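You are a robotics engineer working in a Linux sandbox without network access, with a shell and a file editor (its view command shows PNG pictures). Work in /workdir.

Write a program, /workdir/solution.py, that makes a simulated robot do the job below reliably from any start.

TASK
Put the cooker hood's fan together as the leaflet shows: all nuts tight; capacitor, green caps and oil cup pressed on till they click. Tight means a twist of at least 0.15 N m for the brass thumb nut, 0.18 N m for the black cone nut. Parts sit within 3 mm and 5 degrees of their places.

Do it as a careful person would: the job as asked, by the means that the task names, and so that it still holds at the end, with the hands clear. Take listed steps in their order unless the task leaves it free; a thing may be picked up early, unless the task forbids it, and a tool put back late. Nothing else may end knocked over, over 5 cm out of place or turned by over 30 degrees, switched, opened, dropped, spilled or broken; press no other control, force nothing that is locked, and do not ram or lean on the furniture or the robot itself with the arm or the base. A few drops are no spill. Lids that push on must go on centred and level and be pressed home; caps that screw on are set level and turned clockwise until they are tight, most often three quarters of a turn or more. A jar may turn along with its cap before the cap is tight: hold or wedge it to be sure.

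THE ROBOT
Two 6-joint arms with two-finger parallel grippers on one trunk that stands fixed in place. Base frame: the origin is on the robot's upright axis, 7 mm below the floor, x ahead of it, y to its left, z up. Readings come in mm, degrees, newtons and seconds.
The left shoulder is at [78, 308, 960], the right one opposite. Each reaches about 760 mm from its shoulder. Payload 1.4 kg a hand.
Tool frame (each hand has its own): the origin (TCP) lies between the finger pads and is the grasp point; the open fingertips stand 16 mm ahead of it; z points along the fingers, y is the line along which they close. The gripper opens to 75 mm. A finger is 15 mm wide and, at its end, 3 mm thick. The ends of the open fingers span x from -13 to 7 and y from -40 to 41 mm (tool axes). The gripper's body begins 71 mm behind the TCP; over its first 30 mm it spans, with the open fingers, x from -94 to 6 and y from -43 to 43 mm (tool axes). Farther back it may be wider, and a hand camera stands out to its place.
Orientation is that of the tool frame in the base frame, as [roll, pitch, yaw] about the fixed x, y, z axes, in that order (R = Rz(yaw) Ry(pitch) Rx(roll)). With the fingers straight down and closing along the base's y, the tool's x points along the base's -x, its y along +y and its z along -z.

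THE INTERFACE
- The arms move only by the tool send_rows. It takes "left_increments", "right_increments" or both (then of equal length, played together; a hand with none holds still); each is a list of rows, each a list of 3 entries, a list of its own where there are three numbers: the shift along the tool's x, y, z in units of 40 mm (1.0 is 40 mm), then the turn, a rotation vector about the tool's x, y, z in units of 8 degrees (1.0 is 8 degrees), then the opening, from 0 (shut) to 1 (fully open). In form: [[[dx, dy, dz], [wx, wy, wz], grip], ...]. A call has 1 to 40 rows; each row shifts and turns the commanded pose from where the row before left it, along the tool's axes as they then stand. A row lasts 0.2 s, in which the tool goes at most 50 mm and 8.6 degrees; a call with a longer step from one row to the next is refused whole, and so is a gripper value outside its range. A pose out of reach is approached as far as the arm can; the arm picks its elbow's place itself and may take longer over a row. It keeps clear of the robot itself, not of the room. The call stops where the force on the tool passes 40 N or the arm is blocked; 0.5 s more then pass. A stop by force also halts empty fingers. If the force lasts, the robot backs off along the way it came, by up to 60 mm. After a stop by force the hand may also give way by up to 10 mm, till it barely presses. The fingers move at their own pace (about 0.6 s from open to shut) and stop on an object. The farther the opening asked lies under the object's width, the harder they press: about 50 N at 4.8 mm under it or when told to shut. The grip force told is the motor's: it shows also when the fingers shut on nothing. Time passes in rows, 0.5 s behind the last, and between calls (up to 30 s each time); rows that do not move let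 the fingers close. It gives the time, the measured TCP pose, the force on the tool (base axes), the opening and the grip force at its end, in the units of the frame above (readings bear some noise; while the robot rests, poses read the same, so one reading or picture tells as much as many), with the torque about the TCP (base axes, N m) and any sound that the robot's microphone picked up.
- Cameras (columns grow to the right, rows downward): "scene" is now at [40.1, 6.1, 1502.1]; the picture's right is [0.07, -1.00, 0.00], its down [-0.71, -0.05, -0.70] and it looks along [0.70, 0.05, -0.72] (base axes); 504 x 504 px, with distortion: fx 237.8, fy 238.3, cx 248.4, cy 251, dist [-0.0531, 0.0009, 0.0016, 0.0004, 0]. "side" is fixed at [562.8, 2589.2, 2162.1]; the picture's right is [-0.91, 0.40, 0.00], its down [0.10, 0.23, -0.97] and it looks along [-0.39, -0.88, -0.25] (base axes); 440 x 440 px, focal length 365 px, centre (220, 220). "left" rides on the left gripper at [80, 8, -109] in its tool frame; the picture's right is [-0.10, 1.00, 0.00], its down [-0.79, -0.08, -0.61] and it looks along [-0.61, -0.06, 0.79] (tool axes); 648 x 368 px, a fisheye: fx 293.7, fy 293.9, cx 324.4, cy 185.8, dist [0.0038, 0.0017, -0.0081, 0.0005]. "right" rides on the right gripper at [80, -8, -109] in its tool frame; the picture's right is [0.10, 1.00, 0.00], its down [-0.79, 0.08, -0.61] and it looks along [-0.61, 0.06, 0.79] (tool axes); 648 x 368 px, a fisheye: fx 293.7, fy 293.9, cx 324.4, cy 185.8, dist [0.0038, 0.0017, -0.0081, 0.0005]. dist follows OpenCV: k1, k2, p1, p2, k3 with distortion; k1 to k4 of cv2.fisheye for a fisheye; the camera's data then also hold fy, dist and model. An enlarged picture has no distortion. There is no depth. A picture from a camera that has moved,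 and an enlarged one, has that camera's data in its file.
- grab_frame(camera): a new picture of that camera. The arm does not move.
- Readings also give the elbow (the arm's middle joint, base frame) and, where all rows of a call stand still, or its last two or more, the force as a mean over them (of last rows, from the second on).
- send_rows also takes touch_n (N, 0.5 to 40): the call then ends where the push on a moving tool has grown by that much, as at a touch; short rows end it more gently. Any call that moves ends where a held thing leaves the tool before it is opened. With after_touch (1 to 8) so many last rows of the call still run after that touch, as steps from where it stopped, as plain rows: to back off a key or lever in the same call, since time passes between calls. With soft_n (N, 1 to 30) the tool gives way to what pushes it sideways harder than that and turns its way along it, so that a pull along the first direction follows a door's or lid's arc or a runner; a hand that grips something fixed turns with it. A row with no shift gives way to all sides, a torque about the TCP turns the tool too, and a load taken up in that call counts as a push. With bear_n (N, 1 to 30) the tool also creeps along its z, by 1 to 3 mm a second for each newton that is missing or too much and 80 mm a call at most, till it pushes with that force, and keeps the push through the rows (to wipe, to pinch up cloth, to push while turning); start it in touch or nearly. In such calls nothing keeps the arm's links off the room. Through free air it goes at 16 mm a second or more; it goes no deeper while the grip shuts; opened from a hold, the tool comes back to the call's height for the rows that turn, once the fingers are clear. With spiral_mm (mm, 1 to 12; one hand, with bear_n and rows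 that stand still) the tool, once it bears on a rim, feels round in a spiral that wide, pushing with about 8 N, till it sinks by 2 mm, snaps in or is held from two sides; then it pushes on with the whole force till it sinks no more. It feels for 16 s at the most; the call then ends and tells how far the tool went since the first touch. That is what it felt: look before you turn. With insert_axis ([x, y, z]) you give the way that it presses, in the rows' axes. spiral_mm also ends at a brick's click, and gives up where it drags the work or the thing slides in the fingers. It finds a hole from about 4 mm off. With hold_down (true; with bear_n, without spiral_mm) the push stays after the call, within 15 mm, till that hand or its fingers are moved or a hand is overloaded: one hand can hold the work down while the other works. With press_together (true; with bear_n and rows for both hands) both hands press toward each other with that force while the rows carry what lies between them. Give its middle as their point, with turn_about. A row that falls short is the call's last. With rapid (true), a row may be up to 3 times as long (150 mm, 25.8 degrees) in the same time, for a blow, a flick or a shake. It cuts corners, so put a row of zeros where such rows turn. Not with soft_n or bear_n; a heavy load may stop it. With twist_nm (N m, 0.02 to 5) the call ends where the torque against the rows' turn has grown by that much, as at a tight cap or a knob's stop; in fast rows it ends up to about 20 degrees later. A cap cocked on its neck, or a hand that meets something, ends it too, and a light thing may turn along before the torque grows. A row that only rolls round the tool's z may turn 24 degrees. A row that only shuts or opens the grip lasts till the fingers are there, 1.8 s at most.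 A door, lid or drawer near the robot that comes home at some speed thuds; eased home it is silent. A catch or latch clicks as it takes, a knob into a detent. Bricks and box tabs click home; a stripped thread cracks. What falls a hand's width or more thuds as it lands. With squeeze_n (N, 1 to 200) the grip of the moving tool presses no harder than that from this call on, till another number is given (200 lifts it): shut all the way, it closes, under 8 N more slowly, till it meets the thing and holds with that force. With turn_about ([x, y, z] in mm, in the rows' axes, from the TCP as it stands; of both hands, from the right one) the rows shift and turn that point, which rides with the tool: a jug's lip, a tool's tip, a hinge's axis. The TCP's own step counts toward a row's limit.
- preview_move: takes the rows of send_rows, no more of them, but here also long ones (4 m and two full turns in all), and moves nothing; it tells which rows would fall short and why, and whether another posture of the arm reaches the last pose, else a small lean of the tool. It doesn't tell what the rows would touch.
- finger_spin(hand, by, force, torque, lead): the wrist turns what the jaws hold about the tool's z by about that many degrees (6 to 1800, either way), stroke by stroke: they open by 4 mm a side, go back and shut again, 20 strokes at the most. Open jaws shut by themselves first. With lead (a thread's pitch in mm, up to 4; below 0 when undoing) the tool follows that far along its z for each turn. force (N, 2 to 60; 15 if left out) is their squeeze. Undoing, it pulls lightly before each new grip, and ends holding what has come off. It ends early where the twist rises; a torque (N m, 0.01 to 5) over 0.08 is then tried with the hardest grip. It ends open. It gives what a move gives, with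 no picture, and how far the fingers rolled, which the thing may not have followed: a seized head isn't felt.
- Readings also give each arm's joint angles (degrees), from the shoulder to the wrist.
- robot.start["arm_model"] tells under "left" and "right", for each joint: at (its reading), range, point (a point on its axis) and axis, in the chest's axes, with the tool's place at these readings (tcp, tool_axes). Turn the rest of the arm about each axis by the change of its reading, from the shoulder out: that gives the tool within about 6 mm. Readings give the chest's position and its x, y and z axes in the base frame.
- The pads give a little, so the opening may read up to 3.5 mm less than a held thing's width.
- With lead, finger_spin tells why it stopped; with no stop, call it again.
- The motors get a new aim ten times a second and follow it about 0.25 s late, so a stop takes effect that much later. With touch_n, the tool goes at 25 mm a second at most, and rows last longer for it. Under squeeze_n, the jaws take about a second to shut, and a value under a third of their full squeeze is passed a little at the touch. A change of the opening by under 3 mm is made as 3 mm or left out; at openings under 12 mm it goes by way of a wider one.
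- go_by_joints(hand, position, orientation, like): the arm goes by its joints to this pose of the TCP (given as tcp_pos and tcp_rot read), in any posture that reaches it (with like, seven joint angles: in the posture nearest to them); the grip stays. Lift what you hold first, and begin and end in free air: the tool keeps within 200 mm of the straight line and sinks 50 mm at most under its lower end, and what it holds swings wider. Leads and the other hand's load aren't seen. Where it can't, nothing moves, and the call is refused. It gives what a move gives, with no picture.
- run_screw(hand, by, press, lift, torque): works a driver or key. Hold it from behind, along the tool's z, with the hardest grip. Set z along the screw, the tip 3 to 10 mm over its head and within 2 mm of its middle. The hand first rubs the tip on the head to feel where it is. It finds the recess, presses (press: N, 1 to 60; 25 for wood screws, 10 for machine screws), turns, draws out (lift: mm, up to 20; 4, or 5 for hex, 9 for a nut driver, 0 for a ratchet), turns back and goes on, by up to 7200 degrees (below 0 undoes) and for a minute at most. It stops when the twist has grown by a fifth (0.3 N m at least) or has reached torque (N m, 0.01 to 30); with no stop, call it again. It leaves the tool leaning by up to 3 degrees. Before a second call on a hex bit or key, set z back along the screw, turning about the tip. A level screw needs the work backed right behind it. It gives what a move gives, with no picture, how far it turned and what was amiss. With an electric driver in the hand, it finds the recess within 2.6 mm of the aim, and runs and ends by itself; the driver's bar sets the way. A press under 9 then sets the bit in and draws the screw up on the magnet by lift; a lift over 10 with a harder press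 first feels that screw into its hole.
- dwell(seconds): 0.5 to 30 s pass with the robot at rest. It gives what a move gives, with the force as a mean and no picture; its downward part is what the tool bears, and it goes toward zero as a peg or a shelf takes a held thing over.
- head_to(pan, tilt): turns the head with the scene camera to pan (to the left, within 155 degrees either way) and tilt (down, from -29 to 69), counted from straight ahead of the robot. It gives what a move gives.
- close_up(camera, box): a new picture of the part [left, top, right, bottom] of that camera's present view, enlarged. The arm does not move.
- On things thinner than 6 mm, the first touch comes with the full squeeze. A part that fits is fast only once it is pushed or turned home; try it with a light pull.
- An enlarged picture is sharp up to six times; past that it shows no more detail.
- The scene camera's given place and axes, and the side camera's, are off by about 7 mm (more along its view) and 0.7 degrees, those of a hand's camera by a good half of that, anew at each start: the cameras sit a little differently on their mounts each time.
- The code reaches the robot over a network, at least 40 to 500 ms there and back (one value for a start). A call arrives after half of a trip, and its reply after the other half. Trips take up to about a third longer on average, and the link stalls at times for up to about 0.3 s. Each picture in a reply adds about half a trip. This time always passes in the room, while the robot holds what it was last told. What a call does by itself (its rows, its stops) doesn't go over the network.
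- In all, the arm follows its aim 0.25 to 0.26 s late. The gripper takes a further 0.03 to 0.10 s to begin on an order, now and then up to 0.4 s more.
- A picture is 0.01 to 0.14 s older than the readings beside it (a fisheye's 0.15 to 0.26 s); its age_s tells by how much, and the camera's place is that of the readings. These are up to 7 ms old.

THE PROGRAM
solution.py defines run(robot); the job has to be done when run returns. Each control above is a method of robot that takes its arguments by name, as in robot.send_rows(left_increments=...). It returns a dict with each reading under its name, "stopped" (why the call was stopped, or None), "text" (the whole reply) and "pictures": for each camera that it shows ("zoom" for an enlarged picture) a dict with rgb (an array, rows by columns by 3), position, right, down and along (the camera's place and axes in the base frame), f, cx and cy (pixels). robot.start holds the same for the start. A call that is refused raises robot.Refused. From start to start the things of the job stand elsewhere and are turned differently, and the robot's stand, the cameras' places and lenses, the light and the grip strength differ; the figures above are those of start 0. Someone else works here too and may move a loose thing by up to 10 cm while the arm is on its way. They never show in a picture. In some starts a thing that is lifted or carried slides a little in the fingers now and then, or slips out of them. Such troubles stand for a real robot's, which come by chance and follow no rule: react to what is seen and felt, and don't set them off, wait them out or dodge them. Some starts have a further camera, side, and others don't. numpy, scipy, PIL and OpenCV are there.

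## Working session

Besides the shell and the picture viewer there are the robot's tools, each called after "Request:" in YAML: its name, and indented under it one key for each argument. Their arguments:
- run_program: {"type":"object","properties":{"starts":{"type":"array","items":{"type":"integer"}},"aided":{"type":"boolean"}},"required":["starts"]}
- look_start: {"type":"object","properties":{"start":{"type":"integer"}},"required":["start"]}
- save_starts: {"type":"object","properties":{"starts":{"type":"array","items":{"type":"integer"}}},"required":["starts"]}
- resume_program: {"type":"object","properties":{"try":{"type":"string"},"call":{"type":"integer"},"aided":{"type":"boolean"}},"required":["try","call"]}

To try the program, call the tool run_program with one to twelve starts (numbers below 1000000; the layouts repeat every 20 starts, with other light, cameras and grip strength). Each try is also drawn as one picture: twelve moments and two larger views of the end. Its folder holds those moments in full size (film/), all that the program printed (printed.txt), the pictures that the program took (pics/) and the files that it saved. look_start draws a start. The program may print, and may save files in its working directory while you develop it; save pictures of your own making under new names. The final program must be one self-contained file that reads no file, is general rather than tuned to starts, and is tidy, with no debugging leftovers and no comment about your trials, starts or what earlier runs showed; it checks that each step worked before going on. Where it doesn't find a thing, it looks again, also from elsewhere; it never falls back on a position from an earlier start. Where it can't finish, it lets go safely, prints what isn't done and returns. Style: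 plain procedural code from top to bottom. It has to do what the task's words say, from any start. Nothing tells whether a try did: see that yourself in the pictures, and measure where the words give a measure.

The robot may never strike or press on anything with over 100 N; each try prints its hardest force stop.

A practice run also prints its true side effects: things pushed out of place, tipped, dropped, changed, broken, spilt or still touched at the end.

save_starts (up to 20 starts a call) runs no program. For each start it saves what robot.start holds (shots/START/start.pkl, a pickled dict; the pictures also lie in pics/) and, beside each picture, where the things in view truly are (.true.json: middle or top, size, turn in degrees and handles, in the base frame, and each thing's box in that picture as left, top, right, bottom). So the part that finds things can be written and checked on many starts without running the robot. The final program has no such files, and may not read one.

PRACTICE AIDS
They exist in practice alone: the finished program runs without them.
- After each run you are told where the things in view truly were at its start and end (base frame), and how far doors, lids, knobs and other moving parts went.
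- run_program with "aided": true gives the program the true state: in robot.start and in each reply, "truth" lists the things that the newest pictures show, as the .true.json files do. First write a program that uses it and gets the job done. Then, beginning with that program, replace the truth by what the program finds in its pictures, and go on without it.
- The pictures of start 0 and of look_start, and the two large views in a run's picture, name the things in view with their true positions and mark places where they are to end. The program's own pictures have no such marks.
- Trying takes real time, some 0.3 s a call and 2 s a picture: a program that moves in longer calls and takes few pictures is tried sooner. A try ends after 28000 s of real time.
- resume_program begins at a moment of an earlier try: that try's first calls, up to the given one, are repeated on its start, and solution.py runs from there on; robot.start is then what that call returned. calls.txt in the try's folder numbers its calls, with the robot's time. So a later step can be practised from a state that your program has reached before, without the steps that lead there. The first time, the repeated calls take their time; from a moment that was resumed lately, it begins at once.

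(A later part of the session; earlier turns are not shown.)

```bash
cd /workdir; wc -l src/*.py tmp/*.py; ls tools runs | head -120
```

```text
    82 src/base0.py
    81 src/exp0.py
    28 src/m0_head.py
   197 src/m1_geometry.py
    99 src/m2_shapes.py
   167 src/m3_arm.py
   156 src/m4_paths.py
   283 src/m5_vision.py
   146 src/m6_calibrate.py
   265 src/m7_find.py
   286 src/m8_handle.py
   222 src/m8b_seat.py
     1 src/m8c_screw.py
    96 src/m8d_plate.py
    69 src/m9_run.py
   118 src/vis0.py
     5 tmp/dv.py
  2039 tmp/sol_dev.py
     3 tmp/x.py
  4343 total
runs:
002_start0
003_start0
004_start0
004_start11
004_start3
004_start5
005_start0
006_start0
007_start0
007_start10
007_start12
007_start14
007_start16
007_start18
007_start19
007_start3
007_start4
007_start5
007_start7
007_start8
008_start0
009_start0
010_start0
011_start0
012_start0
013_start0
014_start0
015_start0
016_start0
017_start0
018_start0
019_start0
019_start3
020_start0
021_start0
022_start0
023_start0
023_start1
023_start2
023_start3
023_start4
023_start5
023_start6
023_start7
023_start8
023_start9
024_start0

tools:
build.py
bundle.py
calib0.py
data.py
dev.py
mk0.sh
mont.py
platefit.py
t1.py
t10.py
t11.py
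t12.py
t2.py
t3.py
t4.py
t5.py
t6.py
t7.py
t8.py
t9.py
truths.py
u1.py
u10.py
u2.py
u3.py
u4.py
u5.py
u6.py
u7.py
u8.py
u9.py
```

```bash
cd /workdir; cat src/m0_head.py src/m1_geometry.py src/m2_shapes.py src/m3_arm.py
```

```text
"""Puts the cooker hood's fan together as its leaflet shows.

The arms calibrate themselves on the back plate, find the parts with the hand
cameras and pull the plate within reach. Then each part is stood upright if need
be, picked, lined up by eye, seated, pressed or screwed home, and checked.

Lengths are in mm, angles in degrees, poses are 4 x 4 matrices in the base frame.
"""
import heapq
import itertools
import math
import pickle, time, traceback  #DEV

import cv2
import numpy as np

cv2.setNumThreads(1)  #DEV
np.set_printoptions(precision=2, suppress=True, linewidth=220)  #DEV
SIDE = {'left': 1.0, 'right': -1.0}
OTHER = {'left': 'right', 'right': 'left'}
UP = np.array([0.0, 0.0, 1.0])

ARM = {}     # for each hand: its readings, command, calibration and load
WORLD = {}   # the robot, the table, the mats, the plate and the parts
DEV = {'n': 0, 'log': None, 'save': True}  #DEV
def note(*words):  #DEV
    DEV['log'] = DEV['log'] or open('log.txt', 'w')  #DEV
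    print('%4.0f %4d' % (WORLD.get('clock', 0), DEV.get('calls', 0)), *[round(float(w), 2) if isinstance(w, (float, np.floating)) else w for w in words], file=DEV['log'], flush=True)  #DEV
# ---------------------------------------------------------------- geometry

def rot_x(angle):
    c, s = math.cos(math.radians(angle)), math.sin(math.radians(angle))
    return np.array([[1, 0, 0], [0, c, -s], [0, s, c]])


def rot_y(angle):
    c, s = math.cos(math.radians(angle)), math.sin(math.radians(angle))
    return np.array([[c, 0, s], [0, 1, 0], [-s, 0, c]])


def rot_z(angle):
    c, s = math.cos(math.radians(angle)), math.sin(math.radians(angle))
    return np.array([[c, -s, 0], [s, c, 0], [0, 0, 1]])


def pose(rotation, position=(0, 0, 0)):
    out = np.eye(4)
    out[:3, :3], out[:3, 3] = rotation, position
    return out


def shifted(frame, offset):
    return pose(frame[:3, :3], frame[:3, 3] + offset)


def turned_about(frame, point, rotation):
    return pose(rotation, point - rotation @ point) @ frame


def apply(frame, points):
    return np.asarray(points, float) @ frame[:3, :3].T + frame[:3, 3]


def invert(frame):
    return pose(frame[:3, :3].T, -frame[:3, :3].T @ frame[:3, 3])


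def rotation_of(vector):
    return cv2.Rodrigues(np.radians(np.asarray(vector, float)))[0]


def vector_of(rotation):
    return np.degrees(cv2.Rodrigues(rotation)[0].ravel())


def offset_pose(six):
    return pose(rotation_of(six[3:]), six[:3])


def difference(goal, frame):
    """The shift and the turn, in base axes, that take frame to goal."""
    return np.r_[goal[:3, 3] - frame[:3, 3], vector_of(goal[:3, :3] @ frame[:3, :3].T)]


def length(vector):
    return math.hypot(*vector)


def unit(vector):
    return np.asarray(vector, float) / max(length(vector), 1e-9)


def heading(vector):
    return math.degrees(math.atan2(vector[1], vector[0]))


def angle_between(a, b):
    return math.degrees(math.acos(max(-1.0, min(1.0, unit(a) @ unit(b)))))


def swing(a, b):
    """The shortest rotation that takes direction a to direction b."""
    return rotation_of(unit(np.cross(a, b)) * angle_between(a, b))


def tilt_of(frame):
    return angle_between(frame[:3, 2], UP)


def spread(*sigmas):
    """Covariance of a pose from the sigmas of its shift and turn."""
    return np.diag(np.square(sigmas, dtype=float))


# -------------------------------------------------------------- kinematics

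JOINT_LOW = np.array([-100.0, -60, 41, -83, 10, -112])
JOINT_HIGH = np.array([100.0, 110, 160, 83.5, 170, 112])
FINGERS_DOWN = np.diag([-1.0, 1.0, -1.0])
WRIST_TO_TCP = np.array([44.0, 0.0, 166.3])
CAMERA_MOUNT = {'left': pose(rot_z(95.585) @ rot_x(-37.728), [80.65, 6.7, -110.1]),
                'right': pose(rot_z(84.376) @ rot_x(-37.735), [79.27, -7.57, -110.3])}

# A calibration has four rows: the joints' zeros, their sag under the arm's weight,
# the error of the camera's mount and the error of the shoulder's place.
CALIBRATION_GUESS = np.array([[0, 0.4, 0.3, -1.4, 0, 0], [0, 0.3, 0, 0.3, -0.43, 0], [0] * 6, [0, 0, 0, 0, -1, 0]])
CALIBRATION_SIGMA = np.array([[1.2, 1.2, 1.2, 2.5, 2.5, 2.5], [0.3] * 6,
                              [3, 3, 10, 0.3, 0.3, 0.3], [6, 6, 6, 0.8, 0.8, 0.8]])


def shoulder(hand):
    return np.array([60.0, 300.0 * SIDE[hand], 960.0])


def forward(hand, q):
    """The tool's pose as the robot reckons it from these joint angles."""
    side = SIDE[hand]
    wrist = rot_y(q[1] + q[2] + q[3] - 180)
    tool = wrist @ rot_x(side * (q[4] - 90)) @ rot_z(side * q[5]) @ FINGERS_DOWN
    place = (rot_y(q[1])[:, 2] * 264 + rot_y(q[1] + q[2] - 90) @ (245, 0, 60)
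             - wrist[:, 2] * 74 + tool @ WRIST_TO_TCP + (20, 0, 0))
    slew = rot_z(-side * q[0])
    return pose(slew @ tool, slew @ place + shoulder(hand))


def inverse(hand, frame):
    """The inverse of forward, or None where the arm is too short."""
    side = SIDE[hand]
    wrist = frame[:3, 3] - frame[:3, :3] @ WRIST_TO_TCP - shoulder(hand)
    slew = heading(wrist)
    m = rot_z(-slew) @ frame[:3, :3] @ FINGERS_DOWN
    pitch = math.atan2(m[0, 2], m[2, 2])
    out = length(wrist[:2]) + 74 * math.sin(pitch) - 20
    high = wrist[2] + 74 * math.cos(pitch)
    forearm = math.hypot(245, 60)
    cosine = (out ** 2 + high ** 2 - 264 ** 2 - forearm ** 2) / (2 * 264 * forearm)
    if abs(cosine) > 1:
        return None
    elbow = math.acos(cosine)
    upper = math.atan2(out, high) - math.atan2(forearm * math.sin(elbow), 264 + forearm * cosine)
    lower = elbow + math.atan2(60, 245)
    roll = math.atan2(-m[1, 2], math.hypot(m[1, 0], m[1, 1]))
    angles = np.degrees([0, upper, lower, pitch + math.pi - upper - lower,
                         math.pi / 2 + side * roll, side * math.atan2(m[1, 0], m[1, 1])])
    angles[0] = -side * slew
    return angles


def weight_on(q):
    """How hard the arm's own weight loads each joint, in rough units."""
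    pitch, roll = math.radians(q[1] + q[2] + q[3] - 180), math.radians(q[4] - 90)
    upper, lower = math.sin(math.radians(q[1])), math.sin(math.radians(q[1] + q[2] - 13.76))
    wrist = -math.sin(pitch) * math.cos(roll)
    return np.array([0, upper + 0.6 * lower + 0.15 * wrist, lower + 0.25 * wrist, wrist,
                     math.sin(roll) * math.cos(pitch), 0])


def drag(q):
    """By how much each joint trails its command while it slides."""
    return np.array([0.42, 0.4 + 1.2 * abs(weight_on(q)[1]), 1.15, 1.3, 1.0, 0.9])


def shoulder_error(hand, calibration):
    error = calibration[3]
    return shifted(turned_about(np.eye(4), shoulder(hand), rotation_of(error[3:])), error[:3])


def true_tool(hand, calibration, q):
    """Where the tool really is when the joints read q."""
    angles = q + calibration[0] + calibration[1] * weight_on(q)
    return shoulder_error(hand, calibration) @ forward(hand, angles)


def camera_mount(hand, calibration):
    return CAMERA_MOUNT[hand] @ offset_pose(calibration[2])


def tool_at(hand, q):
    return true_tool(hand, ARM[hand]['calibration'], q)


def tool_now(hand):
    return tool_at(hand, ARM[hand]['q'])


def joints_for(hand, frame, room=0.0):
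    """The readings at which the tool really is at frame, or None if out of reach."""
    calibration = ARM[hand]['calibration']
    q = inverse(hand, invert(shoulder_error(hand, calibration)) @ frame)
    if q is None:
        return None
    q = q - calibration[0]
    q = q - calibration[1] * weight_on(q)
    return q if room_in_joints(q) >= room else None


def room_in_joints(q):
    return min((q - JOINT_LOW).min(), (JOINT_HIGH - q).min())


def jacobian(hand, q, point):
    """Shift and turn, per degree of each joint, of a point given in the tool's frame."""
    frames = [forward(hand, q + step) @ pose(np.eye(3), point)
              for step in np.vstack([np.zeros(6), 0.05 * np.eye(6)])]
    return np.array([difference(frame, frames[0]) for frame in frames[1:]]).T / 0.05
# ------------------------------------------------------------------ shapes

def circle(radius, step):
    count = max(8, int(2 * math.pi * radius / step))
    angles = (np.arange(count) + 0.37) * 2 * math.pi / count
    return np.c_[np.cos(angles), np.sin(angles), np.zeros(count)]


def spaced(a, b, step):
    a, b = np.array(a, float), np.array(b, float)
    count = max(1, round(length(b - a) / step))
    return a + ((np.arange(count) + 0.5) / count)[:, None] * (b - a)


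def make_shape(lathes, blocks=(), step=1.0):
    """A solid of turned pieces (centre, profile of radius and height) and blocks (low, high, yaw).

    It holds its creases and walls, which cameras see, and a skin of points for the
    hands to keep clear of.
    """
    cones, creases, tangents, walls, skin = [], [], [], [], []
    for (x, y), profile in lathes:
        profile = np.array(profile, float)
        for i, (radius, z) in enumerate(profile):
            ends = i in (0, len(profile) - 1)
            sharp = ends or angle_between(profile[i] - profile[i - 1], profile[i + 1] - profile[i]) > 32
            if radius and sharp and not (i and np.array_equal(profile[i], profile[0])):
                ring = circle(radius, min(step, radius / 2.5))
                creases.append(ring * radius + (x, y, z))
                tangents.append(np.cross(UP, ring) * 2 * math.pi * radius / len(ring))
            skin.append(circle(radius, step + 3) * radius + (x, y, z))
        for a, b in zip(profile, profile[1:]):
            cones.append((x, y, *a, *b))
            skin += [circle(r, 2 * step + 4) * r + (x, y, z) for r, z in spaced(a, b, 2 * step + 4)]
            if a[1] != b[1]:
                levels = spaced(a, b, step)
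                walls += [(x, y, r, z, (b[0] - a[0]) / (b[1] - a[1]), abs(b[1] - a[1]) / len(levels))
                          for r, z in levels]
    for low, high, yaw in blocks:
        for a, b in itertools.combinations(np.array(list(itertools.product(*zip(low, high)))), 2):
            if np.count_nonzero(a - b) == 1:
                line = spaced(a, b, step) @ rot_z(yaw).T
                creases.append(line)
                tangents.append(np.tile(rot_z(yaw) @ (b - a) / len(line), (len(line), 1)))
                skin.append(np.vstack([a, b, spaced(a, b, step + 3)]) @ rot_z(yaw).T)
    skin = np.vstack(skin)
    centre = np.array([0, 0, skin[:, 2].max() / 2])
    return {'cones': np.reshape(cones, (-1, 6)), 'walls': np.reshape(walls, (-1, 6)),
            'blocks': [(np.array(low), np.array(high), rot_z(yaw)) for low, high, yaw in blocks],
            'creases': np.vstack(creases), 'tangents': np.vstack(tangents), 'skin': skin,
            'centre': centre, 'height': skin[:, 2].max(), 'girth': np.hypot(*skin.T[:2]).max(),
            'size': np.linalg.norm(skin - centre, axis=1).max()}


def tube(inner, outer, bottom, top):
    return [(inner, bottom), (outer, bottom), (outer, top), (inner, top), (inner, bottom)]


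AXIS = (0.0, 0.0)
STUD_ANGLES, POST_ANGLES = (90, 210, 330), (20, 160, 270)
STUDS = [tuple(62 * rot_z(angle)[:2, 0]) for angle in STUD_ANGLES]
POSTS = [tuple(100 * rot_z(angle)[:2, 0]) for angle in POST_ANGLES]
PLATE_SLAB = np.array([115.75, 110.65, 10.0])
MAT_HEIGHT = 10.0

SHAPES = {
    'plate': make_shape(
        [(post, [(4.95, 10), (4.95, 115.8), (2.9, 115.8), (2.9, 128.7), (2, 129.7), (0, 129.7)]) for post in POSTS]
        + [(stud, [(2.65, 10), (2.65, 34.7), (1.9, 35.7), (0, 35.7)]) for stud in STUDS],
        [((-115.75, -110.65, 3), PLATE_SLAB, 0),
         ((69.7, -98.3, 10), (110.3, -94.45, 20.2), 0), ((69.7, -75.55, 10), (110.3, -71.7, 20.2), 0),
         ((69.7, -98.3, 10), (73.55, -71.7, 20.2), 0), ((106.45, -98.3, 10), (110.3, -71.7, 20.2), 0)], 3.5),
    'capacitor': make_shape([], [((-16, -9, 0), (16, 9, 34), 0)], 1.5),
    'rubber mount': make_shape([(AXIS, tube(3.5, 10, 0, 12))]),
    'motor': make_shape(
        [(AXIS, [(0, 0), (26, 0), (26, 31), (4, 31), (4, 65), (3, 65), (3, 72), (2, 73), (0, 73)])]
        + [(stud, tube(3.8, 11, 0, 4)) for stud in STUDS],
        [((15, -9, 0), (56, 9, 4), angle) for angle in STUD_ANGLES], 2),
    'thumb nut': make_shape(
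        [(AXIS, [(3.35, 0), (7, 0), (7, 7), (11.1, 7), (11.1, 17.3), (10.6, 18), (3.35, 18), (3.35, 0)])]),
    'spacer': make_shape([(AXIS, tube(4.4, 9, 0, 12))]),
    'impeller': make_shape(
        [(AXIS, [(4.4, 0), (64, 0), (64, 3), (12, 3), (12, 18), (4.4, 18), (4.4, 0)]),
         (AXIS, [(64, 3), (64, 42), (54, 42)])], step=2.5),
    'cone nut': make_shape(
        [(AXIS, [(0, 14), (4, 14), (4, 0), (13.8, 0), (13.8, 13), (13.2, 13), (12.6, 18.5),
                 (10.4, 23.7), (7, 27.5), (3.2, 29.5), (0, 29.9)])]),
    'housing': make_shape(
        [(AXIS, [(78, 104), (78, 0), (81, 0), (81, 108), (53, 108), (53, 122), (50, 122), (50, 105)])]
        + [(post, tube(3.9, 11, 104, 108)) for post in POSTS],
        [((-27.5, 74, 66), (27.5, 114.5, 105), 0)]
        + [((70, -9, 104), (94, 9, 108), angle) for angle in POST_ANGLES], 3),
    'green cap': make_shape([(AXIS, [(0, 12), (3.4, 12), (3.4, 0), (8, 0), (8, 16), (6, 18), (0, 18)])]),
    'grease guard': make_shape(
        [(AXIS, [(49, 0), (49, 8.5), (55, 8.5), (55, 11.5), (45, 11.5), (24.5, 24.5), (24.5, 27.5),
                 (18, 27.5), (18, 40.6), (16.6, 42), (0, 42)])], step=2.5),
    'oil cup': make_shape(
        [(AXIS, [(0, 26), (18.5, 26), (18.5, 0), (23, 0), (23, 26), (20, 29), (0, 29)])], step=1.5),
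}
# -------------------------------------------------------------- arm control

STIFFNESS = np.array([80.0, 80, 80, 10, 10, 10])      # N m for each radian
REST_BIAS = np.array([0, -0.2, -0.3, 0, 0, 0])
GEAR_GIVE = np.array([0.17, 0.04, 0, 0.03, 0.14, 0.11])
MASS = {'motor': 0.15, 'housing': 0.15, 'impeller': 0.05, 'grease guard': 0.04}


def take_readings(reply):
    WORLD['clock'] = reply['clock']  #DEV
    DEV['calls'] = DEV.get('calls', -1) + 1  #DEV
    for hand, arm in ARM.items():
        q = np.delete(np.array(reply[hand + '_joint angles']), 2)
        lever = jacobian(hand, q, (0, 0, 0))[:3]
        miss = reply[hand + '_tcp_pos'] - forward(hand, q)[:3, 3]
        store_joints(hand, q + np.linalg.solve(lever.T @ lever + 3 * np.eye(6), lever.T @ miss))
        arm['read'] = reply[hand + '_tcp_pos'], reply[hand + '_tcp_rot']
        arm['width'] = reply[hand + '_width']
        arm['force'] = np.array(reply[hand + '_contact_force'])
        arm['torque'] = np.array(reply[hand + '_wrist_torque'])


def store_joints(hand, q):
    """Keeps the joint angles, less what the gears give under the present command."""
    arm = ARM[hand]
    strain = arm.setdefault('aim', q) - q - REST_BIAS
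    arm['q'] = q - GEAR_GIVE * np.clip(strain / drag(q), -1, 1)


def go_by_joints(hand, position, orientation):
    """A move that also sets the command anew, so that it is known again."""
    roll, pitch, yaw = orientation
    aim = inverse(hand, pose(rot_z(yaw) @ rot_y(pitch) @ rot_x(roll), position))
    try:
        reply = WORLD['robot'].go_by_joints(hand=hand, position=list(position), orientation=list(orientation))
    except WORLD['robot'].Refused:
        note('REFUSED go_by_joints', traceback.format_exc()[-200:])  #DEV
        ARM[hand]['aim'] = ARM[hand]['q']
        return
    ARM[hand]['aim'] = ARM[hand]['q'] if aim is None else aim
    take_readings(reply)


def send(hand, aims, **options):
    """Plays joint commands as rows, and tells whether they all ran."""
    arm = ARM[hand]
    fine = [arm['aim']]
    for aim in aims:
        step = difference(forward(hand, aim), forward(hand, fine[-1]))
        pieces = 1 + int(max(length(step[:3]) / 46, length(step[3:]) / 8.3))
        fine += list(np.linspace(fine[-1], aim, pieces + 1)[1:])
    frames = [forward(hand, aim) for aim in fine]
    steps = [invert(a) @ b for a, b in zip(frames, frames[1:])]
    rows = [[(step[:3, 3] / 40).tolist(), (vector_of(step[:3, :3]) / 8).tolist(), float(arm['opening']) / 75]
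            for step in steps]
    arm['aim'] = fine[-1]
    for first in range(0, len(rows), 40):
        reply = WORLD['robot'].send_rows(**{hand + '_increments': rows[first:first + 40]}, **options)
        take_readings(reply)
        WORLD['clicks'] += 'click' in reply['text']
        odd = [l for l in reply['text'].split('\n') if not l.startswith(('left_', 'right_', 'chest', 'head', 'clock', 'right joints', 'left joints'))]  #DEV
        if odd: note('REPLY', hand, odd)  #DEV
        if reply['stopped'] or 'out of reach' in reply['text']:
            arm['torque_at_stop'] = arm['torque']
            go_by_joints(hand, *arm['read'])
            return False
    return True


def lean(hand, q, force, point):
    """The extra command with which a point of the tool pushes with this force."""
    return jacobian(hand, q, point)[:3].T @ force * math.degrees(1) ** 2 / 1000 / STIFFNESS


def at_rest(hand, q):
    """The command that holds the joints at q without pulling them either way."""
    part = ARM[hand]['part']
    if part is None or part['kind'] not in MASS:
        return q + REST_BIAS
    middle = apply(ARM[hand]['hold'], SHAPES[part['kind']]['centre'])
    return q + REST_BIAS + lean(hand, q, 9.81 * MASS[part['kind']] * UP, middle)


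def leading_aims(hand, path):
    """Commands that run ahead of a joint path by just what friction takes."""
    q = ARM[hand]['q']
    way = np.clip((ARM[hand]['aim'] - at_rest(hand, q)) / drag(q), -1, 1)
    aims = []
    for last, q in zip([q] + list(path), path):
        way = np.clip(way + (q - last) / 0.3, -1, 1)
        aims.append(at_rest(hand, q) + way * drag(q))
    return aims


def follow(hand, path):
    aims = leading_aims(hand, path)
    return send(hand, aims + [aims[-1], at_rest(hand, path[-1])])


def paced(hand, corners, speed):
    """Rows along joint-space corners, at most speed mm each, easing in and out."""
    dense = [corners[0]] + [q for a, b in zip(corners, corners[1:]) for q in np.linspace(a, b, 9)[1:]]
    frames = [forward(hand, q) for q in dense]
    steps = [difference(b, a) for a, b in zip(frames, frames[1:])]
    times = np.cumsum([0] + [max(length(s[:3]) / speed, length(s[3:]) / 7.8, 1e-6) for s in steps])
    count = math.ceil(times[-1] + 2)
    rates = np.minimum(np.minimum(np.arange(1, count + 1) / 2, np.arange(count, 0, -1) / 3.3 - 0.12), 1)
    moments = np.cumsum(rates) / rates.sum() * times[-1]
    return list(np.array([np.interp(moments, times, column) for column in np.array(dense).T]).T)


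def straight(hand, start, goal):
    """Joint angles along a straight line, as far as the arm reaches."""
    step = difference(goal, start)
    count = 1 + int(max(length(step[:3]) / 12, length(step[3:]) / 5))
    frames = [pose(rotation_of(step[3:] * t) @ start[:3, :3], start[:3, 3] + step[:3] * t)
              for t in np.linspace(0, 1, count + 1)[1:]]
    return list(itertools.takewhile(lambda q: q is not None, (joints_for(hand, f, -2.5) for f in frames)))


def glide(hand, goal, speed=12):
    """Moves the tool along a straight line."""
    corners = straight(hand, tool_now(hand), goal)
    return bool(corners) and follow(hand, paced(hand, [ARM[hand]['q']] + corners, speed))


def nudge(hand, step):
    """Shifts sticking joints by fractions of a degree, with one short kick."""
    arm = ARM[hand]
    before = arm['q']
    if np.abs(step).max() > 1:
        follow(hand, [before + step * t for t in (0.5, 0.85, 1)])
        return
    way = np.sign(step) * (np.abs(step) > 0.04)
    which = (way > 0).astype(int), np.arange(6)
    kick = way * (drag(before) + arm['stiction'][which] + 2.1 * np.abs(step))
    send(hand, [at_rest(hand, before) + kick, at_rest(hand, before + step)])
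    short = way * (before + step - arm['q'])
    arm['stiction'][which] = np.clip(arm['stiction'][which] + np.clip(0.8 * short, -0.25, 0.25), -0.8, 2)


def correction(hand, error, point, yaw_lever=0.0):
    """The step of the shoulder and the wrist joints that removes a small error."""
    weights = np.array([1, 1, 1, 0, 0, math.radians(yaw_lever)])
    joints = [1, 3, 4, 5] if yaw_lever else [1, 3, 4]
    lever = jacobian(hand, ARM[hand]['q'], point)[:, joints] * weights[:, None]
    step = np.zeros(6)
    step[joints] = np.linalg.solve(lever.T @ lever + 0.02 * np.eye(len(joints)), lever.T @ (weights * error))
    return step


def trim(hand, goal, within=1.2, tries=4):
    """Brings the TCP the last millimetres to its goal."""
    for _ in range(tries):
        error = difference(goal, tool_now(hand))
        if length(error[:3]) < within:
            break
        nudge(hand, np.clip(correction(hand, error, (0, 0, 0)), -2, 2))


def set_jaws(hand, opening, squeeze=200):
    ARM[hand]['opening'] = min(75, opening)
    send(hand, [ARM[hand]['aim']] * (2 if squeeze == 200 else 4), squeeze_n=squeeze)


def relax(hand):
    send(hand, [at_rest(hand, ARM[hand]['q'])])
```

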